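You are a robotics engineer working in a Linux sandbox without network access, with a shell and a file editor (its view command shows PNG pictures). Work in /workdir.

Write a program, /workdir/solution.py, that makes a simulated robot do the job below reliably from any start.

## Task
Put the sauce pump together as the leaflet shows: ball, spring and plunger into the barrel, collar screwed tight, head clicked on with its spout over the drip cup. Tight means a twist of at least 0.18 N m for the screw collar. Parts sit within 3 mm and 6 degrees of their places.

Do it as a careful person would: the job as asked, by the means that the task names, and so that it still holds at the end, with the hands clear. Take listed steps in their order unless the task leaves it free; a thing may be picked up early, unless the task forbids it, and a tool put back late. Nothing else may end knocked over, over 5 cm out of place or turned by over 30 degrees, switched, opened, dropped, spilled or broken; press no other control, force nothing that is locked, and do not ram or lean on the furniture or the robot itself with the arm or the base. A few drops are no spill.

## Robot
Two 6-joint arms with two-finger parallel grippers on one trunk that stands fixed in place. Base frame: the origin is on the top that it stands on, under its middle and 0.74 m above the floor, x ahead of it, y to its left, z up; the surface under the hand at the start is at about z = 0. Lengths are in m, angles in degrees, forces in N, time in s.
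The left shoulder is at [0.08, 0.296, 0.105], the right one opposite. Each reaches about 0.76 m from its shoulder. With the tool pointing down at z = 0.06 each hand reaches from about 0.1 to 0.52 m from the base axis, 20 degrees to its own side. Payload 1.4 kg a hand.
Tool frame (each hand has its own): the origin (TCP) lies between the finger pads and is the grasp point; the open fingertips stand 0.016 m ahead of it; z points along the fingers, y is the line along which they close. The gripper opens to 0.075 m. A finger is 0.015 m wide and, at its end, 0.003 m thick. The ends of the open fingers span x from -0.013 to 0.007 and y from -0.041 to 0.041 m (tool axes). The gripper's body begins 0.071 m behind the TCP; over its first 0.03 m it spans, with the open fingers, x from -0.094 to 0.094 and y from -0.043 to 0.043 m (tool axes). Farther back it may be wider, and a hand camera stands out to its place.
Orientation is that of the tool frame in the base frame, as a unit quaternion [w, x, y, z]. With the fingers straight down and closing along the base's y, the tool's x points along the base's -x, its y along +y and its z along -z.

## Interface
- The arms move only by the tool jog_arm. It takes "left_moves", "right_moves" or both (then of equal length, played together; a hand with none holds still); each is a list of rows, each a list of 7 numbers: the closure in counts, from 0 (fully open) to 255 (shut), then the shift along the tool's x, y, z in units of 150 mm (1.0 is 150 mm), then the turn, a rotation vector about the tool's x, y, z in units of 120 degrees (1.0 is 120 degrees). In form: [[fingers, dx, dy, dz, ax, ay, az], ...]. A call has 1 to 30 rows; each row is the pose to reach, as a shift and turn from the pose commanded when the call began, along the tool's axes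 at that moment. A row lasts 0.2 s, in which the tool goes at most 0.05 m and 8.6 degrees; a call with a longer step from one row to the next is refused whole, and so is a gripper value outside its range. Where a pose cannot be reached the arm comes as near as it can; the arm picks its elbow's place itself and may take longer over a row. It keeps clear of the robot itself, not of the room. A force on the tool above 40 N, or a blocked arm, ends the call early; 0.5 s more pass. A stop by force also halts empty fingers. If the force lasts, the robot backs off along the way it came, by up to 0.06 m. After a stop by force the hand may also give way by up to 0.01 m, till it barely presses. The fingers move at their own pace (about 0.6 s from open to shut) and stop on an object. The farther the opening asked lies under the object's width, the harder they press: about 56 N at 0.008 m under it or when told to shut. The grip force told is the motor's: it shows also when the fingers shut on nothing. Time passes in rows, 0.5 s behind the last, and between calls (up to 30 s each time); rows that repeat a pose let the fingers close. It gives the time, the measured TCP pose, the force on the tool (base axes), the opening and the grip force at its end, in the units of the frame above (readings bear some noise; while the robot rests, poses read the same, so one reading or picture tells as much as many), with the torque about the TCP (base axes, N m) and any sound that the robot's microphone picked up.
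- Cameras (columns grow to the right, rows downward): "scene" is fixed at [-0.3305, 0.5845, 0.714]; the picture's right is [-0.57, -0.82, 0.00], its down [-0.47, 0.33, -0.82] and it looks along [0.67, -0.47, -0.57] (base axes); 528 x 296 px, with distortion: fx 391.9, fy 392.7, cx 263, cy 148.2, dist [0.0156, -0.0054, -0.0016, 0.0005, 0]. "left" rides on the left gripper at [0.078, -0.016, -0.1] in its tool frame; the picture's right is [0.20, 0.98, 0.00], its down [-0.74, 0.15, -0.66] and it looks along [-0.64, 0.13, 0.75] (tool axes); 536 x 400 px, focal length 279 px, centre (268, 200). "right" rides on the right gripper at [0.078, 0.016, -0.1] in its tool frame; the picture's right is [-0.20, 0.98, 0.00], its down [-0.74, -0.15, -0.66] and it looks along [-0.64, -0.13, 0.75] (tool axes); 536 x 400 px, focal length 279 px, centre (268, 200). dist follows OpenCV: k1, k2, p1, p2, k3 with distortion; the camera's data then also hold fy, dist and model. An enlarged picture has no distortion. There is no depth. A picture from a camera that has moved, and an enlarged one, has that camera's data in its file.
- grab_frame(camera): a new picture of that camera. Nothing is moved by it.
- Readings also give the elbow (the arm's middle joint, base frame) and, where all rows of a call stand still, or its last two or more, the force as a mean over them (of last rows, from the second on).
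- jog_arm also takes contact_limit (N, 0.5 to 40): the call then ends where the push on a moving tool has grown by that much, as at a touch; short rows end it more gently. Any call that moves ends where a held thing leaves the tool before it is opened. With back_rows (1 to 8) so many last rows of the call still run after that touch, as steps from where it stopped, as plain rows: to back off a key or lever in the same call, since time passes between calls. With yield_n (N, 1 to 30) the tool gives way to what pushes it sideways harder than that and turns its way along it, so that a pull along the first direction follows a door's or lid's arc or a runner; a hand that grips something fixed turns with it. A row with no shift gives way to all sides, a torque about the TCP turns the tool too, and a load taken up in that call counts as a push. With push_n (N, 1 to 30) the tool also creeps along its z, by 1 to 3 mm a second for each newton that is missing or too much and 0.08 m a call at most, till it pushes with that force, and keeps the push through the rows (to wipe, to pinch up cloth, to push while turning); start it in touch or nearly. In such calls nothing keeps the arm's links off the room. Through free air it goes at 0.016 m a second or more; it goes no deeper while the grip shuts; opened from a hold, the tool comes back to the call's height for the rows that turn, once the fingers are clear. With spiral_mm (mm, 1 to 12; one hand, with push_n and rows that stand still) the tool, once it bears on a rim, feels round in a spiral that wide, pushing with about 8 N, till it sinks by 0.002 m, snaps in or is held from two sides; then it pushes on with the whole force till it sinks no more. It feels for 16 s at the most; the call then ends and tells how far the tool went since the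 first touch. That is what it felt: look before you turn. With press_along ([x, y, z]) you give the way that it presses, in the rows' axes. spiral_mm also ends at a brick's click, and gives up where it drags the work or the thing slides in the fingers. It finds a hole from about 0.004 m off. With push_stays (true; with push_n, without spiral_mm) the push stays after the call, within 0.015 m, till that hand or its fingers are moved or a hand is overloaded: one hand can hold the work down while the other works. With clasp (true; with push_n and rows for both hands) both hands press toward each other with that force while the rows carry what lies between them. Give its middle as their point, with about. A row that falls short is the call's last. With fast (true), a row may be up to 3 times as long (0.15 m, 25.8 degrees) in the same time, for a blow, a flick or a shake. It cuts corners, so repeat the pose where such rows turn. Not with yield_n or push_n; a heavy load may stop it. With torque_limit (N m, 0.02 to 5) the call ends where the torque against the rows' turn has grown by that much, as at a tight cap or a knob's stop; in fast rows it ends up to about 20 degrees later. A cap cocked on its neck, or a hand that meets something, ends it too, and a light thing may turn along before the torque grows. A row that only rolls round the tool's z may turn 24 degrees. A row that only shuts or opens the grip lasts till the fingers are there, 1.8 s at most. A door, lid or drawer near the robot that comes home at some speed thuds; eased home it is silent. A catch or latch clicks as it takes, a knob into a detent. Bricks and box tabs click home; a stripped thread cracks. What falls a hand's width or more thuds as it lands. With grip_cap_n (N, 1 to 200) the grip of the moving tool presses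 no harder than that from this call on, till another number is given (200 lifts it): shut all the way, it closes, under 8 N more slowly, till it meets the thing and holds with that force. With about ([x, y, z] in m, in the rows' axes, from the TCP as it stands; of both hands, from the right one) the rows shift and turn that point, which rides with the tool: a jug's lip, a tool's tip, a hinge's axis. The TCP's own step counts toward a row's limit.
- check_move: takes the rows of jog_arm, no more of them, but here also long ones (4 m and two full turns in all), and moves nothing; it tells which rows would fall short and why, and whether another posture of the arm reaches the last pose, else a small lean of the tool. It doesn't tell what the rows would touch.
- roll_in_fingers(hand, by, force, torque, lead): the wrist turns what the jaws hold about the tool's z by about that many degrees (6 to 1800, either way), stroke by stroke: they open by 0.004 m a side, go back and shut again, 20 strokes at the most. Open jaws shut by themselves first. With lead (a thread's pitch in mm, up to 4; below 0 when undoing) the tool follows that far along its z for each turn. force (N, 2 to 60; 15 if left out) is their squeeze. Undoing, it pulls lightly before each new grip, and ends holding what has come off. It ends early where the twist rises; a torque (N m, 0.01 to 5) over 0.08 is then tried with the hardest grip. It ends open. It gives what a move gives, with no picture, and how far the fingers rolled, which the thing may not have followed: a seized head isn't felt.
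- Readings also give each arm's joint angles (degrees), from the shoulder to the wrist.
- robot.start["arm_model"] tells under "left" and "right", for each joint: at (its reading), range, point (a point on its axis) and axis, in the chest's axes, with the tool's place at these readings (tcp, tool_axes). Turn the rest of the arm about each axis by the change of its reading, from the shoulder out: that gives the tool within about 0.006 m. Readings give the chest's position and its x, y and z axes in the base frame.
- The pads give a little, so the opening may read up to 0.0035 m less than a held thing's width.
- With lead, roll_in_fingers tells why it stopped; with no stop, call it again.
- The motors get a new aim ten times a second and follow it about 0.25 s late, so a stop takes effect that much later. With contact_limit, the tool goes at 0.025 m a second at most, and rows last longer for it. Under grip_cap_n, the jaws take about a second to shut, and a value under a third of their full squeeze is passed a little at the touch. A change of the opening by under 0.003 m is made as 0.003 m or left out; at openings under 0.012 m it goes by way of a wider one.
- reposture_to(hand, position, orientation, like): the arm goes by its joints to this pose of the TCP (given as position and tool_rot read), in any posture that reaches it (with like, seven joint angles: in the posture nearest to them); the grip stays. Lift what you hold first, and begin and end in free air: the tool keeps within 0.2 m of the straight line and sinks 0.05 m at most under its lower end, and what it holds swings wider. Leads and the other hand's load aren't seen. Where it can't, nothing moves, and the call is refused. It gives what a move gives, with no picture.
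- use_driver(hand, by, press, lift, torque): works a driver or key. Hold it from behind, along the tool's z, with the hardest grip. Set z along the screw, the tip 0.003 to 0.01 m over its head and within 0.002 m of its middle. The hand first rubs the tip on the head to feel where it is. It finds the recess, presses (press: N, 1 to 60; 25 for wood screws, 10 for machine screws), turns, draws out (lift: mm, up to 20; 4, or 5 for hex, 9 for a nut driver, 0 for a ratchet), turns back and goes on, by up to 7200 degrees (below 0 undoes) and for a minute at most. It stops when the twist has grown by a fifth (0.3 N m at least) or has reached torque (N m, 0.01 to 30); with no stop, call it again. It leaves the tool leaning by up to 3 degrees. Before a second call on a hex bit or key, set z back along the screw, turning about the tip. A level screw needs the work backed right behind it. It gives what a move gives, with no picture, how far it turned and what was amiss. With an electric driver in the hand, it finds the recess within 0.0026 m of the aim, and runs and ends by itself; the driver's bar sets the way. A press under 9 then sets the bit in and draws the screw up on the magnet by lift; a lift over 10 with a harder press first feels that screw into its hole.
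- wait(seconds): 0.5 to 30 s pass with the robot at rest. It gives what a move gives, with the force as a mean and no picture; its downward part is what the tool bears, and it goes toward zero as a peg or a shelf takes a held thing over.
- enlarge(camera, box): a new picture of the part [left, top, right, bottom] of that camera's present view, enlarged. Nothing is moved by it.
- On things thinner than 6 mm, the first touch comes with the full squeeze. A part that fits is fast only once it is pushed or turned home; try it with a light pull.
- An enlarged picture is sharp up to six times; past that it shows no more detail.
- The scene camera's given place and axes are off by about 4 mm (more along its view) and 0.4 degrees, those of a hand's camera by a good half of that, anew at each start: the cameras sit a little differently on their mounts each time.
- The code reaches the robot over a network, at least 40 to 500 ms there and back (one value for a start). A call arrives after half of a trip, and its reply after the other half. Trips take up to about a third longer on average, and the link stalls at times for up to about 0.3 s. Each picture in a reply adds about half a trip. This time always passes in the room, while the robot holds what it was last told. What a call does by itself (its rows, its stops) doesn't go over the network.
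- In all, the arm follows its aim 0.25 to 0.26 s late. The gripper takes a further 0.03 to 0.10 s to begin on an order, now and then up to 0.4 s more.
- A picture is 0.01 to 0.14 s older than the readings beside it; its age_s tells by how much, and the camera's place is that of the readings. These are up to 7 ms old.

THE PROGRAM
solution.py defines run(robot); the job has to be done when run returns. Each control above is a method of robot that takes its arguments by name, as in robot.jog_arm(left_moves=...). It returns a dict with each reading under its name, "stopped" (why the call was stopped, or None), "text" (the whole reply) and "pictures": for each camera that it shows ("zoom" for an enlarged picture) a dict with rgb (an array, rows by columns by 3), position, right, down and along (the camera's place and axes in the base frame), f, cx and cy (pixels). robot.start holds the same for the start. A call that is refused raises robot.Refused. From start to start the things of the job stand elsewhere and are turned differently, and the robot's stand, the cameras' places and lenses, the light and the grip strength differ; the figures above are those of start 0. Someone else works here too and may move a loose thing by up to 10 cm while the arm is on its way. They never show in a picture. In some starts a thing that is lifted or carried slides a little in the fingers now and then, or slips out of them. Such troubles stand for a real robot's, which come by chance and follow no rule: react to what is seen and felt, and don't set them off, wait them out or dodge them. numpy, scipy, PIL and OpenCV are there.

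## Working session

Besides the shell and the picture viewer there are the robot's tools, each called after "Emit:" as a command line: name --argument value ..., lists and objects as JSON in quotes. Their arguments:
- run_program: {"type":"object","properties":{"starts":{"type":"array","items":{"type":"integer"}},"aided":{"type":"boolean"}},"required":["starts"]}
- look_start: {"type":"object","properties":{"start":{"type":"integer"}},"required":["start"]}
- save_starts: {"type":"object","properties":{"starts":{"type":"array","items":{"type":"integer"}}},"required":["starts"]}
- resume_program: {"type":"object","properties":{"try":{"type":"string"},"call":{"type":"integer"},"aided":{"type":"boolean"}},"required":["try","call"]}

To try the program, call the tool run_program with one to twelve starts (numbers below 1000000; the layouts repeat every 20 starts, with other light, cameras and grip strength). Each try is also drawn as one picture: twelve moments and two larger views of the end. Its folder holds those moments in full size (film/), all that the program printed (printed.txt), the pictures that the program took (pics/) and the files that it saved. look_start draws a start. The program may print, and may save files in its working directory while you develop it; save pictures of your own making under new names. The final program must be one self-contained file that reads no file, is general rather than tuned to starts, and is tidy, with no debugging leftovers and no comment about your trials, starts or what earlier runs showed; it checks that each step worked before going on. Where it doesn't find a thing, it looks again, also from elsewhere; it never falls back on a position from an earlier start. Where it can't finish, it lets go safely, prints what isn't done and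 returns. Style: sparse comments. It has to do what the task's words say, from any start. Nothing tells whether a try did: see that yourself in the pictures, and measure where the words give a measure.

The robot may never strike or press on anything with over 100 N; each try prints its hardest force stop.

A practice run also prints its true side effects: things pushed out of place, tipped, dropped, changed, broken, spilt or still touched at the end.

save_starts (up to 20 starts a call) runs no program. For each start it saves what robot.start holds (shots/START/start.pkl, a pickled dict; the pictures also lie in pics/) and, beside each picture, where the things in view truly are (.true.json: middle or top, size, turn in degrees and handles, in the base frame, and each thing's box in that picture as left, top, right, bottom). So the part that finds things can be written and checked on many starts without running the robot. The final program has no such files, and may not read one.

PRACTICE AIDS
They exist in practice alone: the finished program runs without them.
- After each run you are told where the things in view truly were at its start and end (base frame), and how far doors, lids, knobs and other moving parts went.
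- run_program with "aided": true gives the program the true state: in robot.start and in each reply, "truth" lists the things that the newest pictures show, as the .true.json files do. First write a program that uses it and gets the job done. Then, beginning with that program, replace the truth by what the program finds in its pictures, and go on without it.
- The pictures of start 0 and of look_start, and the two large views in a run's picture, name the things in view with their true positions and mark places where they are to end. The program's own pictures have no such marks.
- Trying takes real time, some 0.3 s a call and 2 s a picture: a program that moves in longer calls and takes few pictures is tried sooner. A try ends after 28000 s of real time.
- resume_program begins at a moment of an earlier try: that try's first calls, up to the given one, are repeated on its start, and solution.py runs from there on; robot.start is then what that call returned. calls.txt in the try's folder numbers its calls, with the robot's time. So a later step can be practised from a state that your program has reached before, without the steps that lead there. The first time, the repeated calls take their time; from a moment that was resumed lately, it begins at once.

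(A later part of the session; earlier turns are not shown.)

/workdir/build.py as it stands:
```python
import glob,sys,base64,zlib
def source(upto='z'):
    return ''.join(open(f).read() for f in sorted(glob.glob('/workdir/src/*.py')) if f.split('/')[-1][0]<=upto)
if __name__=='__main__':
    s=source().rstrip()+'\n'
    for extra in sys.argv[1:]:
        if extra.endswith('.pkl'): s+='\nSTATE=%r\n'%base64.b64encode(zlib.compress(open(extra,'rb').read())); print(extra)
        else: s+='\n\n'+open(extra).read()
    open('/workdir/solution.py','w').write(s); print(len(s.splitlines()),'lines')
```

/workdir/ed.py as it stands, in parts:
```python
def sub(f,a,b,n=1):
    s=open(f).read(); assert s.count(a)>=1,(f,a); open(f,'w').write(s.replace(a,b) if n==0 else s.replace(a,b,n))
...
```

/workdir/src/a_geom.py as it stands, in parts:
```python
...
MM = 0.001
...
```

```bash
cd /workdir && cat src/i_job.py src/j_run.py
```

```text
# ---------------------------------------------------------------- handling the parts

class Place:
    """Where a part goes: into a mouth of its host, by some depth.

    The other heights count from the seat: where the part enters, where it can no longer fall beside,
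    and where the hand stops. A part that goes over the stem has the height of its hole.
    """

    def __init__(self, host, mouth, depth, entry, caught, stop, play=0.6, hole=0):
        self.host, self.mouth = host, np.array(mouth) * MM
        self.depth, self.entry, self.caught, self.stop, self.play, self.hole = (
            np.array([depth, entry, caught, stop, play, hole]) * MM)


PLACES = {
    "lid": Place("jar", (0, 0, 108), 8, entry=8, caught=3.5, stop=-7),
    "barrel": Place("lid", (0, 0, 34), 105, entry=105, caught=80, stop=-3, play=1),
    "ball": Place("barrel", (0, 0, 119), 113, entry=117, caught=125, stop=117, play=1.5),
    "spring": Place("barrel", (0, 0, 119), 107, entry=107, caught=92, stop=74, play=1),
    "plunger": Place("barrel", (0, 0, 119), 47, entry=47, caught=22, stop=-2, play=1),
    "collar": Place("barrel", (0, 0, 119), 29, entry=95, caught=13.5, stop=3, hole=33),
    "ring": Place("collar", (0, 0, 36), 0, entry=59, caught=40, stop=6, hole=3),
    "head": Place("plunger", (0, 0, 113), 13, entry=13, caught=8.5, stop=0, hole=3),
    "cup": Place("jar", (0, -101.3, 11.7), 8, entry=8, caught=4, stop=-7),
}
HIDDEN = ("ball", "spring")
RUN_UP = 0.022
SETTLED = Doubt(spread(0.8, 0.3, 0.15, 0.5))
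CREEPING = np.array([0.3, 0.3, 0, 0.1, 0.1, 0.1])


class Hands(Bench):
    """Takes parts and puts them in their places."""

    def seat(self, name):
        """The pose in which the part belongs."""
        place = PLACES[name]
        mouth = apply(self.scene.poses[place.host], place.mouth)
        return pose(rz(heading(self.scene.poses["jar"][:3, 0])), mouth - place.depth * UP)

    def offset(self, name):
        """How far the part is beside and above its seat, and how far it is tilted and turned."""
        T, seat = self.scene.poses[name], self.seat(name)
        T = max((T @ flip for flip in HANDLING[name].flips), key=lambda T: T[2, 2])
        if name == "ball":
            T = pose(p=apply(T, shape_of(name).middle) - shape_of(name).middle)
        step = between(turned_like(seat, T, HANDLING[name].period), T)
        return norm(step[:2]), step[2], norm(step[3:5]), abs(step[5])

    def plan(self, name, start, goal, lift, travel):
        """The best move of either arm, or None."""
        moves = []
        for arm in self.arms:
            arm.refresh()
            near = (*BOARDS, *self.built)
            moves.append(plan_move(arm, name, start, goal, self.room(arm, near, (name,), True), lift, travel))
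        return min(filter(None, moves), key=lambda move: move.cost, default=None)

    def stages(self, name, near):
        """Resting poses for the part on free spots of the bench, the nearest first."""
        shape, relief, found = shape_of(name), self.scene.relief(name), []
        lying = {"barrel": 88, "plunger": 93, "spring": 90}
        attitudes = leaning(lying[name], 45) if name in lying else turns(45, 360 if name == "head" else 45)
        places = np.array(list(itertools.product(np.arange(0.18, 0.45, 0.035), np.arange(-0.4, 0.41, 0.035))))
        others = self.scene.bodies(name, *BOARDS)
        for R in attitudes:
            poses = self.scene.resting(name, R, places[np.argsort(norm(places - near[:2, 3], axis=1))], relief)
            free = (T for T in poses if np.ptp(relief(apply(T, shape.skin * 1.2))) == 0
                    and gap(apply(T, shape.skin), others, 0.04) >= 0.035)
            found += list(itertools.islice(free, 0, 25, 6))
        return sorted(found, key=lambda T: norm(T[:2, 3] - near[:2, 3]))

    def grasp(self, name, move):
        arm, scene, handling = move.arm, self.scene, HANDLING[name]
        scene.poses[name] = move.start
        self.park(self.other(arm))
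        if arm.width > move.opening + 3 * MM:
            arm.fingers(move.opening)
        self.travel(arm, arm.joints(raised(move.start @ move.take, STANDOFF)), (name, *BOARDS, *self.built))
        if arm.width < move.opening - 3 * MM:
            arm.fingers(move.opening)
        shot, fixed = self.shoot(arm, self.points(name)), (*BOARDS, "jar")
        scene.adjust([shot], {}, (4, 3, 2, 1.5, 1), fixed)
        doubt = Doubt(spread(2.5, 0.7, 2, 3), 30 if name == "spring" else 0.01)
        scene.refit([shot], name, doubt)
        scene.adjust([shot], {name: doubt}, (1, 0.7, 0.5), fixed)
        if scene.share(name) < SURE:
            self.lose(name)
            raise Setback(f"the {name} is not where it was")
        tool = turned_like(scene.poses[name], move.start, handling.period) @ move.take
        for height in (STANDOFF - 5 * MM, 18 * MM):
            arm.slide(raised(tool, height))
        for height in np.array([12, 7, 3, 0]) * MM:
            arm.step(raised(tool, height), handling.pad)
        arm.held, arm.grip = name, inv(arm.tool()) @ scene.poses[name]
        arm.fingers(0, handling.squeeze)
        self.feel(arm)

    def feel(self, arm):
        if abs(arm.width - HANDLING[arm.held].width) > 4.5 * MM:
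            raise Setback(f"the fingers do not hold the {arm.held}")

    def let_go(self, arm):
        self.scene.poses[arm.held] = arm.tool() @ arm.grip
        arm.relax()
        arm.fingers(max(arm.width, HANDLING[arm.held].width) + min(HANDLING[arm.held].spare))
        arm.held = None
        arm.ease(raised(arm.tool() @ shift(0, 0, -0.025), 0.018))

    def set_down(self, arm, stages):
        """Lays the held part down at the first stage that the hand can reach."""
        name, handling = arm.held, HANDLING[arm.held]
        near = (*BOARDS, *self.built)
        room = self.room(arm, near)
        for stage, R in itertools.product(stages, turns(360 // handling.copies)):
            tool = stage @ pose(R) @ inv(arm.grip)
            if rate(room, [(raised(tool, height), handling.width + 0.012, None) for height in (0, STANDOFF)]):
                self.travel(arm, arm.joints(raised(tool, STANDOFF)), near)
                arm.slide(raised(tool, 15 * MM))
                for height in np.array([10, 6, 3, 0, -3]) * MM:
                    arm.step(raised(tool, height), handling.pad, CREEPING)
                return self.let_go(arm)
        raise Setback(f"there is no place to lay the {name} down")

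    def fit_pump(self, shots, reaches, **others):
        pump = {name: FLAT if name == "jar" else SETTLED for name in self.built if name not in HIDDEN}
        if "plunger" in pump:
            pump["plunger"] = Doubt(spread(0.5, 1, 2, 0.1), pivot=(0, 0, 0.015))
        self.scene.adjust(shots, {**pump, **others}, reaches, BOARDS)
        good, seen = sum(self.scene.support[name] for name in pump)
        if good < SEEN * seen:
            self.lose("jar")
            raise Setback("the pump is not where it was")

    def sight(self, arm, name, slips):
        """Measures the held part against the pump with both cameras; slips tell how far it may have slid, in mm."""
        scene = self.scene
        self.feel(arm)
        scene.poses[name] = arm.tool() @ arm.grip
        upper = [self.points(name, low=0.06)] if name in ("barrel", "plunger") else []
        shots = [self.shoot(arm, self.joint_region(name), *upper), self.shoot(self.other(arm), self.joint_region(name))]
        self.fit_pump(shots, (3, 2, 1.5, 1))
        for slip in slips:
            tool = arm.tool()
            scene.poses[name] = tool @ arm.grip
            doubt = Doubt(np.r_[np.array([slip, 0.3 + slip / 5, slip]) * MM, np.array([0.4, 1, 0.4]) * slip * DEG],
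                          15 * slip if name == "spring" else 0.01, tool[:3, :3], apply(inv(arm.grip), HANDLING[name].pad))
            scene.refit(shots, name, doubt)
            self.fit_pump(shots, (1, 0.7, 0.5), **{name: doubt})
            if scene.share(name) > SURE:
                break
        if scene.share(name) < SEEN:
            raise Setback(f"the {name} has shifted in the fingers")
        arm.grip = inv(arm.tool()) @ scene.poses[name]

    def joint_region(self, name):
        """Points round the part's lower end and what lies beneath it."""
        low = self.points(name, high=0.03)
        return np.vstack([low, low - 0.025 * UP])

    def bring(self, name, move):
        """Carries the part over its place and has the other hand's camera watch."""
        arm, watcher = move.arm, self.other(move.arm)
        move.attitude = self.upright(name, move)
        self.travel(arm, arm.joints(self.tool_at(name, move, PLACES[name].entry + RUN_UP)), (*BOARDS, *self.built))
        self.scene.poses[name] = arm.tool() @ arm.grip
        own_view = unit(self.scene.poses[name][:3, 3] - (arm.tool() @ arm.mount)[:3, 3])
        self.travel(watcher, self.viewpoint(watcher, self.joint_region(name), (name, *self.built), 22 * DEG, [own_view]))
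        self.sight(arm, name, (2.5, 6, 10))

    def upright(self, name, move):
        """The tool's orientation in which the part stands as it should."""
        grip = move.arm.grip
        return (turned_like(self.seat(name), move.goal @ move.put @ grip, HANDLING[name].period) @ inv(grip))[:3, :3]

    def lead(self, name, move, height):
        """The point of the held part that has to keep to the way in, and where it belongs at that height."""
        place, seat = PLACES[name], self.seat(name)[:3, 3]
        along = place.hole or max(0, place.entry - height)
        if place.hole:
            stem = self.scene.poses["plunger"]
            top = apply(stem, (0, 0, 0.105))
            share = np.clip((seat[2] + height + along - top[2] + 0.045) / 0.03, 0, 1) if name == "collar" else 1
            level = min(seat[2] + height + along, top[2])
            seat[:2] += share * (top + stem[:3, 2] * (level - top[2]) - seat)[:2]
        return apply(move.arm.grip, (0, 0, along)), seat + (height + along) * UP

    def tool_at(self, name, move, height):
        point, goal = self.lead(name, move, height)
        return pose(move.attitude, goal - move.attitude @ point)

    def step(self, name, move, height, gains=STEERING):
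        return move.arm.step(self.tool_at(name, move, height), self.lead(name, move, height)[0], gains)

    def line_up(self, name, move, level):
        """Brings the part just above that height. The joints only steer finely while they keep moving one way."""
        arm = move.arm
        for _ in range(3):
            move.attitude = self.upright(name, move)
            for height in (RUN_UP, 15 * MM):
                arm.slide(self.tool_at(name, move, level + height), 0.005)
            for height in np.array([12, 9.5, 7]) * MM:
                self.step(name, move, level + height)
            self.sight(arm, name, (1, 4))
            if norm(between(pose(move.attitude), pose(self.upright(name, move)))) < 1.5 * DEG:
                for height in np.array([5, 3, 1.5, 0.5]) * MM:
                    if norm(self.step(name, move, level + height)[:2]) < PLACES[name].play and height < 4 * MM:
                        return

    def lower(self, name, move, level):
        """Goes straight down from that height until something is in the way; returns the height reached."""
        height, stop = level + 1 * MM, PLACES[name].stop
        while True:
            height = max(stop, height - (2.5 * MM if height > level - 8 * MM else 5 * MM))
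            miss = self.step(name, move, height, CREEPING)
            if miss[2] < -8 * MM or height == stop:
                return height - miss[2]

    def insert(self, name, move):
        level = PLACES[name].entry
        for _ in range(4):
            self.line_up(name, move, level)
            level = self.lower(name, move, level)
            if level < PLACES[name].caught:
                return
            move.arm.relax()
        raise Setback(f"the {name} does not go in")


# ---------------------------------------------------------------- the job

PITCH = 3.2 * MM
TIGHT = 0.4
ATTEMPTS = 7


class Job(Hands):
    def __init__(self, robot):
        super().__init__(robot)
        self.tight = False

    def carry(self, name):
        """Takes the part to its place, or else to a stage from where it can be."""
        place, start = PLACES[name], self.scene.poses[name]
        beside, above, _, _ = self.offset(name)
        lift = max(0.045, (place.entry + 0.01 - above) * (beside < 0.02))
        stop = max(place.stop, 0)
        goal, travel = raised(self.seat(name), stop), place.entry + RUN_UP - stop
        move, stage = self.plan(name, start, goal, lift, travel), None
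        for stage in [] if move else self.stages(name, start):
            move = self.plan(name, stage, goal, 0.045, travel) and self.plan(name, start, stage, lift, STANDOFF)
            if move:
                break
        if not move:
            self.lose(name)
            raise Setback(f"no grasp serves for the {name}")
        self.grasp(name, move)
        arm = move.arm
        arm.slide(raised(arm.tool(), lift), 0.004)
        self.feel(arm)
        if stage is not None:
            return self.set_down(arm, [stage, *self.stages(name, stage)])
        self.bring(name, move)
        self.insert(name, move)
        if name == "head":
            self.press(move)
        self.let_go(arm)
        self.check(name, max(place.caught - 3 * MM, 0) * (name == "collar"))

    def check(self, name, height=0):
        """Looks whether the part is at that height over its seat; it counts as lost if it is not seen there."""
        scene = self.scene
        released = scene.poses[name]
        scene.poses[name] = expected = turned_like(raised(self.seat(name), height), released)
        if name == "head":
            scene.poses[name] = expected = self.seat(name)
        points = self.points(name, low={"barrel": 0.1, "plunger": 0.06}.get(name, -1))
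        doubt = Doubt(spread(1.2, 2.5, 2, 3), 90 if name == "spring" else 0.01)
        for fresh in (name in HIDDEN, True):
            shots = self.look(points, self.built[1:] + [name], 25 * DEG) if fresh else [self.shoot(arm, points) for arm in self.arms]
            scene.poses[name] = expected
            self.fit_pump(shots, (3, 2, 1.5, 1))
            scene.refit(shots, name, doubt)
            self.fit_pump(shots, (1, 0.7, 0.5), **{name: doubt})
            if scene.share(name) > (0.4 if name in HIDDEN else SURE):
                return
        scene.poses[name] = released
        self.lose(name)

    def press(self, move):
        """Pushes the held head straight down until it clicks."""
        arm = move.arm
        q, point = arm.joints(self.tool_at("head", move, 0)), apply(arm.grip, (0, 0, 0.01))
        for force in (4, 8, 12, 16, 20, 24, 28, 32, 35):
            arm.send([arm.pressing(q, force, point)] * 2)
            if "click" in str(arm.reply.get("heard")):
                break
        arm.send([arm.pressing(q, share * force, point) for share in (0.8, 0.6, 0.4, 0.2, 0, 0)])

    def settle_head(self):
        """Turns the head on the stem until its spout is over the cup's seat, and presses it home."""
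        move = self.plan("head", self.scene.poses["head"], self.seat("head"), STANDOFF, 0)
        if not move:
            raise Setback("no grasp serves to turn the head")
        self.grasp("head", move)
        arm, T = move.arm, self.scene.poses["head"]
        move.attitude = self.upright("head", move)
        arm.follow([arm.joints(P @ inv(arm.grip)) for P in line(T, self.seat("head"), angle=3 * DEG)])
        self.press(move)
        self.let_go(arm)
        self.check("head")

    def plan_strokes(self):
        """The arm, the tilt and the azimuths that give the longest strokes on the collar."""
        handling, options = HANDLING["collar"], []
        ends = [shift(*T[:3, 3]) for T in (self.scene.poses["collar"], self.seat("collar"))]
        for arm, tilt in itertools.product(self.arms, np.array([32, 26, 38, 20]) * DEG):
            arm.refresh()
            room = self.room(arm, (*self.built, "collar"), alone=True)

            def serves(azimuth):
                grasp = handling.grasp(azimuth, tilt, handling.heights[0])
                return rate(room, [(T @ grasp, width, None) for T in ends for width in (handling.width, WIDEST)])

            bearing = heading(ends[0][:3, 3] - SHOULDER[arm.hand])
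            back, ahead = (list(itertools.takewhile(serves, bearing + way * np.arange(0, 56, 5) * DEG)) for way in (1, -1))
            options.append((arm, tilt, back[::-1] + ahead[1:]))
        best = max(options, key=lambda option: len(option[2]))
        if len(best[2]) < 7:
            raise Setback("there is no room to turn the collar")
        return best

    def screw(self):
        """Turns the collar down stroke by stroke. The light grip slips long before anything could strip."""
        arm, tilt, azimuths = self.plan_strokes()
        handling, seat, height = HANDLING["collar"], self.seat("collar")[:3, 3], self.offset("collar")[1]

        def tool(azimuth):
            return shift(*seat + max(height, 0) * UP) @ handling.grasp(azimuth, tilt, handling.heights[0])

        def swing_to(start, end):
            arm.follow([arm.joints(tool(a)) for a in np.linspace(start, end, 2 + int(abs(end - start) / (7 * DEG)))])

        def turn(azimuths):
            arm.send([arm.pressing(arm.joints(tool(a)), 4, handling.pad) for a in azimuths])
            return arm.torque[2]

        middle = at = azimuths[len(azimuths) // 2]
        self.park(self.other(arm))
        self.travel(arm, arm.joints(tool(at) @ shift(0, 0, -0.04)), (*self.built, "collar"))
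        arm.fingers(WIDEST - 2 * MM)
        arm.slide(tool(at))
        twist, first = 0, 1
        for _ in range(int(5 * 2 * np.pi / (azimuths[1] - azimuths[-1]))):
            swing_to(at, azimuths[first - 1])
            arm.step(tool(azimuths[first]), handling.pad)
            arm.held, arm.grip = "collar", inv(arm.tool()) @ raised(self.seat("collar"), max(height, 0))
            arm.fingers(0, 15)
            self.feel(arm)
            if twist < TIGHT / 2:
                at, twist = azimuths[-1], turn(azimuths[first + 1:])
                height -= PITCH * (azimuths[first] - at) / (2 * np.pi)
            else:
                for at in azimuths[first + 1:]:
                    twist = turn([at])
                    self.tight = twist > TIGHT
                    if self.tight:
                        break
            arm.relax()
            arm.held = None
            arm.fingers(WIDEST - 2 * MM)
            if self.tight:
                break
        swing_to(at, middle)
        arm.ease(tool(middle) @ shift(0, 0, -0.04))
        self.check("collar")

    def on_pump(self, name):
        """Whether the part has been caught by its place, if not yet made fast."""
        if name not in self.scene.poses:
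            return False
        beside, above, tilt, _ = self.offset(name)
        return beside < 5 * MM and above < PLACES[name].caught and tilt < 9 * DEG

    def seated(self, name):
        if name not in self.scene.poses:
            return False
        beside, above, tilt, turn = self.offset(name)
        slack = 2.5 if name in HIDDEN else 1
        return max(beside / (3 * MM), abs(above) / (2.5 * MM), tilt / (4.5 * DEG), turn / (3.5 * DEG)) < slack

    def advance(self, name):
        """Does the next thing that the part needs."""
        if "jar" in self.lost:
            before = self.lost["jar"]
            stack = {part: inv(before) @ self.scene.poses.pop(part) for part in self.built[1:] if part in self.scene.poses}
            try:
                self.find("jar", [before])
            finally:
                jar = self.scene.poses.get("jar", before)
                self.scene.poses.update({part: jar @ T for part, T in stack.items()})
        elif name in self.lost:
            self.find(name, [self.seat(name), self.lost[name]])
        elif name == "collar" and self.on_pump(name):
            self.tight = False
            self.screw()
        elif name == "head" and self.on_pump(name):
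            self.settle_head()
        else:
            self.carry(name)

    def recover(self):
        """Frees the hands after a setback."""
        for arm in self.arms:
            name = arm.held
            if name:
                self.scene.poses[name] = arm.tool() @ arm.grip
                holding = abs(arm.width - HANDLING[name].width) < 4.5 * MM
                if holding and "jar" not in self.lost and self.on_pump(name) and name not in HIDDEN:
                    self.let_go(arm)
                elif holding:
                    arm.ease(raised(arm.tool(), 0.03))
                    self.set_down(arm, self.stages(name, self.scene.poses[name]))
                else:
                    arm.held = None
                    arm.ease(raised(arm.tool(), 0.04))
                self.lose(name)

    def install(self, name):
        setbacks = 0
        for _ in range(2 * ATTEMPTS):
            try:
                self.recover()
                self.advance(name)
            except (Setback, self.robot.Refused) as trouble:
                print(f"Setback: {trouble}")
                setbacks += 1
                if setbacks == ATTEMPTS:
                    break
            if "jar" not in self.lost and self.seated(name) and (self.tight or name != "collar"):
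                if not any(arm.held for arm in self.arms):
                    return self.built.append(name)
        raise Setback(f"the {name} could not be put in its place")

    def withdraw(self):
        """Lets go of everything and takes the hands clear."""
        for action in [self.recover] + [partial(self.park, arm) for arm in self.arms]:
            try:
                action()
            except (Setback, self.robot.Refused) as trouble:
                print(f"Setback: {trouble}")


def run(robot):
    job = Job(robot)
    try:
        job.take_stock()
        for name in PARTS:
            job.install(name)
    except (Setback, robot.Refused) as trouble:
        print(f"Giving up: {trouble}")
    job.withdraw()
    missing = [name for name in PARTS if name not in job.built]
    print("Not done: " + ", ".join(missing) if missing else "The pump is together.")
```

View /workdir/start0/pics/000_scene.png

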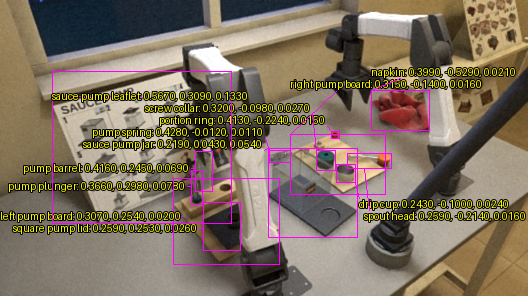

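```bash
cd /workdir && cat ed.py lg.py fm.py dev.py; ls runs; ls runs/019_start9 | head -50
```

```text
def sub(f,a,b,n=1):
    s=open(f).read(); assert s.count(a)>=1,(f,a); open(f,'w').write(s.replace(a,b) if n==0 else s.replace(a,b,n))
def cut(f,a,b,new):
    s=open(f).read(); i=s.index(a); j=s.index(b,i+1) if b else len(s); open(f,'w').write(s[:i]+new+s[j:])
import sys,glob,re
f=glob.glob(f'runs/{sys.argv[1]}/log.txt')[0]; a,b=int(sys.argv[2]),int(sys.argv[3]); pat=sys.argv[4] if len(sys.argv)>4 else ''
for l in open(f):
    m=re.match(r'\[(\d+)\]',l)
    if m and a<=int(m[1])<=b and re.search(pat,l):
        l=re.sub(r'\[ +','[',re.sub(r' +',' ',l.rstrip())).replace('; the commanded pose is now the measured one','').replace("'",'').replace('. ',' ').replace(' ]',']')
        l=re.sub(r'name: [a-z ]+, |size: \[.*?\], |, foot_top_z: \[.*?\]|, box: \[.*?\]','',l)
        print(l[:int(sys.argv[5]) if len(sys.argv)>5 else 300])
import sys,glob,cv2,numpy as np
run=glob.glob('runs/'+sys.argv[1])[0]; sc=float(sys.argv[2]); cols=int(sys.argv[3]); ims=[]
for a in sys.argv[4:]:
    n,_,sel=a.partition(':'); im=cv2.imread(f'{run}/fit{int(n):04d}.jpg'); t=[im[:,i:i+536].copy() for i in range(0,im.shape[1],536)]
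    for i in (map(int,sel) if sel else range(len(t))):
        if i<len(t): cv2.putText(t[i],f'{n}:{i}',(4,16),0,.5,(0,255,255),2); ims.append(t[i])
while len(ims)%cols: ims.append(np.zeros_like(ims[0]))
cv2.imwrite('v/a.png',cv2.resize(np.vstack([np.hstack(ims[i:i+cols]) for i in range(0,len(ims),cols)]),None,fx=sc,fy=sc,interpolation=cv2.INTER_AREA if sc<1 else cv2.INTER_CUBIC))
import os; os.environ['OPENBLAS_NUM_THREADS']='1'
import build,pickle,glob,time,sys
exec(compile(build.source(),'sol','exec'))
np.set_printoptions(precision=2,suppress=True,linewidth=170)
NAMES={'sauce pump jar':'jar','square pump lid':'lid','pump barrel':'barrel','valve ball':'ball','pump spring':'spring','pump plunger':'plunger','portion ring':'ring','drip cup':'cup','screw collar':'collar','spout head':'head','left pump board':'left board','right pump board':'right board','sauce pump leaflet':'leaflet'}
def load(run):
    run=glob.glob(f'/workdir/runs/{run}')[0]; log=pickle.load(open(run+'/log.pkl','rb'))
    ids=sorted({os.path.basename(f).split('_')[0] for f in glob.glob(run+'/pics/*.png')},key=int)
    for i,(n,a,r) in zip(ids,[x for x in log if x[2]['pictures']]):
        for c,p in r['pictures'].items(): p['rgb']=cv2.imread(f'{run}/pics/{i}_{c}.png')[...,::-1].copy(); p['id']=int(i)
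    return log
def truths(log):
    t={}
    for n,a,r in log:
        for x in r.get('truth',[]):
            if x['name'] in NAMES: t[NAMES[x['name']]]=x
    return t
def survey_shots(k):
    log=load(f'00[67]_start{k}'); arms={h:ArmModel(h,log[0][2]) for h in SIDE}; shots={h:[] for h in SIDE}
    for i,(n,a,r) in enumerate(log):
        if 'left_position' in r:
            for A in arms.values(): A.read(r)
        for h in SIDE:
            if h in r['pictures']: shots[h].append(Shot(arms[h],arms['left' if h=='right' else 'right'],r['pictures'][h]))
    return arms,shots,truths(log)
def offby(scene,name,t):
    T=scene.poses[name]; c=apply(T,shape_of(name).middle)
    return (c-t[name]['centre'])*1000, np.degrees(lean(T))-t[name]['tilt']
def draw(image,scene,names=None,scale=1,poses=None):
    im=cv2.resize(image.rgb[...,::-1],None,fx=scale,fy=scale,interpolation=cv2.INTER_CUBIC); poses=poses or scene.poses
    for n in names or poses:
        e=image.visible_edges(shape_of(n),poses[n],[(shape_of(k),T) for k,T in poses.items()])
        for u in (image.project(outline(e,poses[n],image.shot.camera[:3,3])[0])+.5)*scale-.5: cv2.circle(im,(int(u[0]*8),int(u[1]*8)),6,(0,255,0),-1,cv2.LINE_AA,3)
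    return im[::-1,::-1].copy()
def show(ims,cols=4,scale=1):
    ims=list(ims)
    while len(ims)%cols: ims.append(np.zeros_like(ims[0]))
    cv2.imwrite('/workdir/v/a.png',cv2.resize(np.vstack([np.hstack(ims[i:i+cols]) for i in range(0,len(ims),cols)]),None,fx=scale,fy=scale,interpolation=cv2.INTER_AREA))
def run_shots(run):
    log=load(run); arms={h:ArmModel(h,log[0][2]) for h in SIDE}; shots=[]; last={}
    for i,(n,a,r) in enumerate(log):
        if 'left_position' in r:
            for A in arms.values(): A.read(r)
        for c,p in r['pictures'].items():
            h=a.get('camera',c)
            if h not in SIDE: continue
            if c=='zoom' and h in last and norm(last[h].reading[:3,3]-p['position'])<3e-4: last[h].images.append(Image(last[h],p)); last[h].images[-1].id=p['id']
            elif c!='zoom': last[h]=Shot(arms[h],arms['left' if h=='right' else 'right'],p); last[h].images[0].id=p['id']; shots.append(last[h])
    return arms,shots,log
def plot(series,size=(900,150),lines=True,label=''):
    """series: list of (x,y,colours)"""
    W,H=size; im=np.full((H,W,3),255,np.uint8); X=np.concatenate([s[0] for s in series]); Y=np.concatenate([s[1] for s in series])
    x0,x1,y0,y1=X.min(),X.max()+1e-9,Y.min(),Y.max()+1e-9; f=lambda x,y:(int(40+(x-x0)/(x1-x0)*(W-50)),int(H-14-(y-y0)/(y1-y0)*(H-20)))
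    def ticks(a,b,n):
        s=10**np.floor(np.log10((b-a)/n)); s*=[m for m in(1,2,5,10) if (b-a)/(s*m)<=n][0]; return np.arange(np.ceil(a/s)*s,b,s)
    for y in ticks(y0,y1,6): cv2.line(im,f(x0,y),f(x1,y),(215,)*3); cv2.putText(im,'%.3g'%round(y,6),(0,f(x0,y)[1]+3),0,.35,(0,0,0))
    for x in ticks(x0,x1,W//70): cv2.line(im,f(x,y0),f(x,y1),(215,)*3); cv2.putText(im,'%.3g'%round(x,6),(f(x,y0)[0]-8,H-2),0,.35,(0,0,0))
    for x,y,c in series:
        P=[f(a,b) for a,b in zip(x,y)]
        if lines: cv2.polylines(im,[np.array(P)],False,(150,)*3 if isinstance(c,list) else c)
        for i,p in enumerate(P): cv2.circle(im,p,2,c[i] if isinstance(c,list) else c,-1)
    cv2.putText(im,label,(45,12),0,.45,(0,100,0)); return im
def dumps(run,pattern='*'):
    run=glob.glob(f'/workdir/runs/{run}')[0]; log=pickle.load(open(run+'/log.pkl','rb'))
    ids=sorted({os.path.basename(f).split('_')[0] for f in glob.glob(run+'/pics/*.png')},key=int); w=[(i,x) for i,x in enumerate(log) if x[2]['pictures']]
    n0=max(int(l.split()[0]) for l in open(run+'/calls.txt') if l.split() and l.split()[0].isdigit())-len(log)+1
    pics={i+n0:(k,x[2]['pictures']) for k,(i,x) in zip(ids[::-1],w[::-1])}
    def pic(n):
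        k,P=pics[n]; (c,p),=P.items(); return {**p,'rgb':cv2.imread(f'{run}/pics/{k}_{c}.png')[...,::-1].copy()}
    for f in sorted(glob.glob(f'{run}/refit{pattern}.pkl')):
        d=pickle.load(open(f,'rb')); arms={}
        for a in d['arms']: A=Arm.__new__(Arm); A.__dict__.update(a); arms[A.hand]=A
        shots=[]
        for s in d['shots']:
            S=Shot(arms[s['hand']],arms['left' if s['hand']=='right' else 'right'],pic(s['images'][0][0])); S.q,S.width,S.residue=s['q'],s['width'],s['residue']; S.place()
            S.images+=[Image(S,pic(i[0])) for i in s['images'][1:]]; shots.append(S)
        sc=Scene(); sc.poses=d['poses']; D=Doubt.__new__(Doubt); D.__dict__.update(d['doubt'])
        yield type('D',(),dict(name=d['name'],scene=sc,shots=shots,truth=d['truth'],doubt=D,file=f[14:],images=[i for s in shots for i in s.images]))
002_start1
003_start10
004_start13
005_start13
006_start0
006_start1
006_start2
006_start3
006_start4
006_start5
006_start6
006_start7
006_start8
006_start9
007_start10
007_start11
007_start12
007_start13
007_start14
007_start15
007_start16
007_start17
007_start18
007_start19
008_start13
009_start13
010_start11
010_start12
011_start11
011_start13
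011_start2
012_start11
012_start12
012_start9
013_start11
013_start12
013_start9
014_start9
015_start9
016_start9
017_start9
018_start9
019_start9
calls.txt
film
film.png
fit0493.jpg
fit0508.jpg
fit0517.jpg
fit0543.jpg
fit0548.jpg
fit0572.jpg
fit0576.jpg
fit0590.jpg
fit0599.jpg
fit0614.jpg
log.pkl
log.txt
pics
printed.txt
refit0493_head.pkl
refit0508_head.pkl
refit0517_head.pkl
refit0543_head.pkl
refit0548_head.pkl
refit0572_head.pkl
refit0576_cup.pkl
refit0590_cup.pkl
refit0599_cup.pkl
refit0614_cup.pkl
solution.py
state_0572_head.pkl
state_0614_cup.pkl
```

```bash
cd /workdir && python3 lg.py 019 0 9999 '[<>!]|=====|heard|stop|Trace' 200 | head -70; head -c 3000 v/truth.txt
```

```text
== 0 [-0.3305  0.5845  0.714 ] 391.9 (296, 528, 3) [0.3832, 0.2222, 0.1394] [0.3973, -0.2951, 0.119] 279.4 [-0.0003, 0.0002, 0.105]
    sauce pump jar       [0.219, 0.043, 0.054] [0.125, 0.2, 0.108] -82.0 0 [0.0, 0.108]
    square pump lid      [0.259, 0.253, 0.026] [0.114, 0.114, 0.034] -89.0 0 [0.009, 0.043]
    pump barrel          [0.416, 0.245, 0.069] [0.039, 0.037, 0.119] -85.0 0 [0.009, 0.128]
    valve ball           [0.395, -0.14, 0.027] [0.014, 0.014, 0.014] -90.0 0 [0.02, 0.034]
    pump spring          [0.428, -0.012, 0.011] [0.023, 0.022, 0.06] -10.0 90 [-0.003, 0.025]
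    pump plunger         [0.366, 0.298, 0.078] [0.023, 0.023, 0.113] -89.0 0 [0.021, 0.134]
    portion ring         [0.413, -0.224, 0.015] [0.026, 0.025, 0.012] -140.0 0 [0.009, 0.021]
    drip cup             [0.243, -0.1, 0.024] [0.052, 0.049, 0.03] -90.0 0 [0.009, 0.039]
    screw collar         [0.32, -0.098, 0.027] [0.053, 0.05, 0.036] -90.0 0 [0.009, 0.045]
    spout head           [0.259, -0.214, 0.016] [0.038, 0.127, 0.028] 140.0 2 [0.0, 0.033]
    left pump board      [0.307, 0.254, 0.02] [0.17, 0.23, 0.039] -89.0 0 [0.0, 0.039]
    sauce pump leaflet   [0.567, 0.309, 0.133] [0.42, 0.193, 0.265] -88.0 0 [0.0, 0.265]
    right pump board     [0.315, -0.14, 0.016] [0.17, 0.23, 0.031] -90.0 0 [0.0, 0.031]
    napkin               [0.399, -0.529, 0.021] None None None None
== 1 [-0.4168 -0.7395  0.8852] 391.9 (296, 528, 3) [0.3955, 0.2955, 0.113] [0.3977, -0.295, 0.1191] 279.4 [-0.0001, -0.0001, 0.1049]
    sauce pump jar       [0.28, -0.059, 0.054] [0.125, 0.2, 0.108] -97.0 0 [0.0, 0.108]
    square pump lid      [0.195, 0.163, 0.026] [0.114, 0.114, 0.034] -9.0 0 [0.009, 0.043]
    pump barrel          [0.41, 0.295, 0.017] [0.039, 0.037, 0.119] -171.0 88 [-0.01, 0.043]
    valve ball           [0.395, -0.25, 0.027] [0.014, 0.014, 0.014] -95.0 0 [0.02, 0.034]
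    pump spring          [0.462, -0.239, 0.011] [0.023, 0.022, 0.06] 80.0 90 [-0.003, 0.025]
    pump plunger         [0.36, 0.182, 0.078] [0.023, 0.023, 0.113] -89.0 0 [0.021, 0.134]
    portion ring         [0.422, -0.337, 0.012] [0.026, 0.025, 0.012] 6.0 35 [-0.003, 0.027]
    drip cup             [0.197, -0.185, 0.022] [0.052, 0.049, 0.03] -175.0 24 [-0.004, 0.048]
    screw collar         [0.312, -0.22, 0.027] [0.053, 0.05, 0.036] 90.0 0 [0.009, 0.045]
    spout head           [0.287, -0.286, 0.022] [0.038, 0.127, 0.028] -95.0 3 [0.004, 0.039]
    right pump board     [0.315, -0.243, 0.016] [0.17, 0.23, 0.031] -95.0 0 [0.0, 0.031]
    left pump board      [0.3, 0.139, 0.02] [0.17, 0.23, 0.039] -89.0 0 [0.0, 0.039]
    sauce pump leaflet   [0.585, 0.181, 0.133] [0.42, 0.193, 0.265] -93.0 0 [0.0, 0.265]
    napkin               [0.399, -0.629, 0.021] None None None None
== 2 [-0.0869  0.0079  0.6344] 189.5 (296, 528, 3) [0.3868, 0.2211, 0.1307] [0.3983, -0.295, 0.119] 279.4 [-0.0002, -0.0001, 0.105]
    sauce pump jar       [0.285, 0.071, 0.054] [0.125, 0.2, 0.108] -90.0 0 [0.0, 0.108]
    square pump lidTraceback (most recent call last):
  File "/workdir/lg.py", line 2, in <module>
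    f=glob.glob(f'runs/{sys.argv[1]}/log.txt')[0]; a,b=int(sys.argv[2]),int(sys.argv[3]); pat=sys.argv[4] if len(sys.argv)>4 else ''
      ~~~~~~~~~~~~~~~~~~~~~~~~~~~~~~~~~~~~~~~~^^^
IndexError: list index out of range
```

```bash
cd /workdir && sed -i 's#runs/{sys.argv\[1\]}/log.txt#runs/{sys.argv[1]}*/log.txt#' lg.py && python3 lg.py 019 0 9999 '[<>!]|=====|heard: .+[a-z]|stop|Trace' 200 | head -50; python3 lg.py 019 518 548 '' 220; cat runs/019_start9/printed.txt
```

```text
[488] > carry head
[488] > grasp head
[500] < grasp head (right, cost 3.3 tilt 32)
[508] > line_up head
[521] > lower head
[526] < lower head (8.5, head[0.262, 0.051, 0.222]y-91.0t2)
[539] > check head
[543] < check head (array([3.5, -0.7, 0.8, 0.1]), head[0.261, 0.05, 0.212]y-91.0t1)
[543] > settle_head
[543] > grasp head
[555] < grasp head (left, cost 2.4 tilt 32)
[569] > check head
[572] < check head (array([2.2, -0.6, 0.7, 0.5]), head[0.262, 0.051, 0.213]y-92.0t0)
[572] ===== head t=0 cpu=11
[572] > carry cup
[572] > grasp cup
[583] < grasp cup (left, cost 3.1 tilt 38)
[590] > line_up cup
[601] > lower cup
[607] < lower cup (1.0, cup[0.206, 0.05, 0.021]y120.0t1)
[610] > check cup
[614] < check cup (array([1.7, 1.5, 0.3, 0]), cup[0.205, 0.05, 0.021]y121.0t0)
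[614] ===== cup t=0 cpu=21
[518] r 1 at [304.7 45.1 246.2] F [3 5.5 3.7] M [-0.3 0.6 -0.1] w 36.0 g 45
[518] miss [0.8 -0.3 -0] [-0.2 -0 -0.2]
[519] r 1 at [304.4 44.7 244.4] F [1.5 2.4 1.8] M [-0.5 0 0.1] w 36.0 g 46
[519] miss [1.1 0.2 -0.2] [-0.1 -0.1 -0.2]
[520] r 1 at [304.4 44.9 243] F [0.8 2.3 2.5] M [-0.4 0.2 0.2] w 36.0 g 45
[520] miss [1 -0 -0.3] [-0.1 0 -0.2]
[521] r 1 at [305.4 45.2 242.4] F [-0.8 0.3 0] M [-0.2 0.5 0.1] w 36.0 g 45
[521] miss [0 -0.4 -0.7] [-0.3 0.1 -0.1]
[521] > lower head
[522] r 1 at [305 45.2 239.3] F [1.6 2.7 2.3] M [-0.3 0.3 0.2] w 36.0 g 45
[522] miss [0.4 -0.3 0.4] [-0.1 -0.1 -0.2]
[523] r 1 at [305.2 45.2 237.8] F [1.4 1.9 2.4] M [-0.1 0.5 -0.1] w 36.0 g 45
[523] miss [0.2 -0.3 -0.6] [-0.1 -0 -0.1]
[524] r 1 at [305.2 45.1 237.3] F [2 2.2 3] M [-0.6 0.1 0] w 36.0 g 45
[524] miss [0.1 -0.4 -2.7] [-0.6 0.3 -0.1]
[525] r 1 at [305.2 44.8 237.2] F [0.6 2.9 3.1] M [-0.2 0.4 0.2] w 36.0 g 45
[525] miss [-0 -0.2 -5.1] [-0.8 0.5 -0.1]
[526] r 1 at [305.4 44.9 236.5] F [1.7 2.8 6.2] M [-0.8 0.4 0] w 36.0 g 45
[526] miss [-0.3 -0.5 -8.5] [-1.3 0.8 -0.1]
[526] < lower head (8.5, head[0.262, 0.051, 0.222]y-91.0t2)
[527] r 2 at [303.6 44.9 234.8] F [-0.7 -0.7 3.1] M [-0.1 -0.2 0.2] w 36.0 g 45
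[528] r 2 at [303.2 44.4 231.3] F [0.9 0.4 5.6] M [0.3 -0.2 -0.3] w 36.0 g 45
[529] r 2 at [302.9 43.5 229.6] F [0.1 -0.9 9.6] M [0.2 -0.5 -0.5] w 36.0 g 45
[530] r 2 at [302.1 43.3 227.9] F [0.4 -0.4 13.7] M [0.4 -1.3 0.1] w 36.0 g 45
[531] r 2 at [301.9 43 222.4] F [-0.3 -1.2 16.5] M [0.4 -1.6 -0.3] w 36.0 g 45 {heard: snap}
[532] r 2 at [301.8 41.8 220.2] F [-0.1 1.4 20.3] M [1 -1.4 0] w 36.0 g 45
[533] r 2 at [302.5 41.9 216.3] F [1.6 2.1 24.6] M [0.8 -2.2 -0.8] w 36.0 g 45
[534] r 2 at [302.4 42.1 214.8] F [-0.4 1.4 26.7] M [1.5 -2.6 -0.3] w 36.0 g 45
[535] r 2 at [301.6 42.1 214.1] F [-0.4 1.7 29.5] M [1.5 -2.9 -0.3] w 36.0 g 46
[536] r 6 at [305 46 227.2] F [0.5 0.4 0.4] M [0.1 -0.1 0.2] w 36.0 g 45
[537] r 2 at [305 46 227.1] F [0.3 -0.5 -0.8] M [-0.1 -0.3 0.1] w 36.0 g 46
[538] r 2 at [304.8 46.1 227.2] F [-0.1 1.3 -0.4] M [-0.2 0.3 0.1] w 50.0 g 0
[539] r 6 at [295 36.3 270.2] F [-2 -2.2 -3.6] M [0.4 -0.6 0.2] w 50.0 g 0
[539] > check head
[543] adjust [l, r] jar s0.68/85 d[-0 -0 -0.] err[0.7 0.3 0.4] tilt 0.2/0 | lid s0.86/144 d[-0 0 -0.] err[2.5 0.3 -0.2] tilt 0.7/0 | barrel s0.36/11 d[-0.1 0 -0] err[0.9 -0.8 1.2] tilt 0.2/0 | plunger s0.55/65 d[-0.1 -0 
[543] < check head (array([3.5, -0.7, 0.8, 0.1]), head[0.261, 0.05, 0.212]y-91.0t1)
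[543] > settle_head
[543] > grasp head
[544] r 14 at [245.7 -329.6 203.7] F [1.8 1.4 2.8] M [-0.3 0.1 -0.4] w 50.0 g 0
[545] l 12 at [304.7 53.3 259.4] F [-0.4 -0.7 1.2] M [0.2 -0.4 0.3] w 22.0 g 0
[546] l 2 at [305.4 53.6 257.5] F [-0.9 0.4 0.9] M [0.5 0 0.1] w 59.8 g 0
[548] adjust [l] head s0.78/413 d[-0 -0.1 0] err[3.3 -0.6 1] tilt 0.5/1
built 9 cpu 22
```

```bash
cd /workdir && python3 - <<'E'
from ed import *
sub('src/j_run.py','''            if "click" in str(arm.reply.get("heard")):''','''            if any(sound in str(arm.reply.get("heard")) for sound in ("snap", "click")):''')
sub('src/j_run.py','max(beside / (3 * MM),','max(beside / (5 * MM),')
sub('src/i_job.py','(0, 0, 113), 13, entry=13, caught=8.5','(0, 0, 113), 13.5, entry=13.5, caught=9')
sub('src/i_job.py','(0, -101.3, 11.7), 8, entry=8, caught=4, stop=-7','(0, -101.3, 11.7), 6.3, entry=6.5, caught=3, stop=-7')
E
python3 build.py x_dev.py x2.py
```

```text
2085 lines
```

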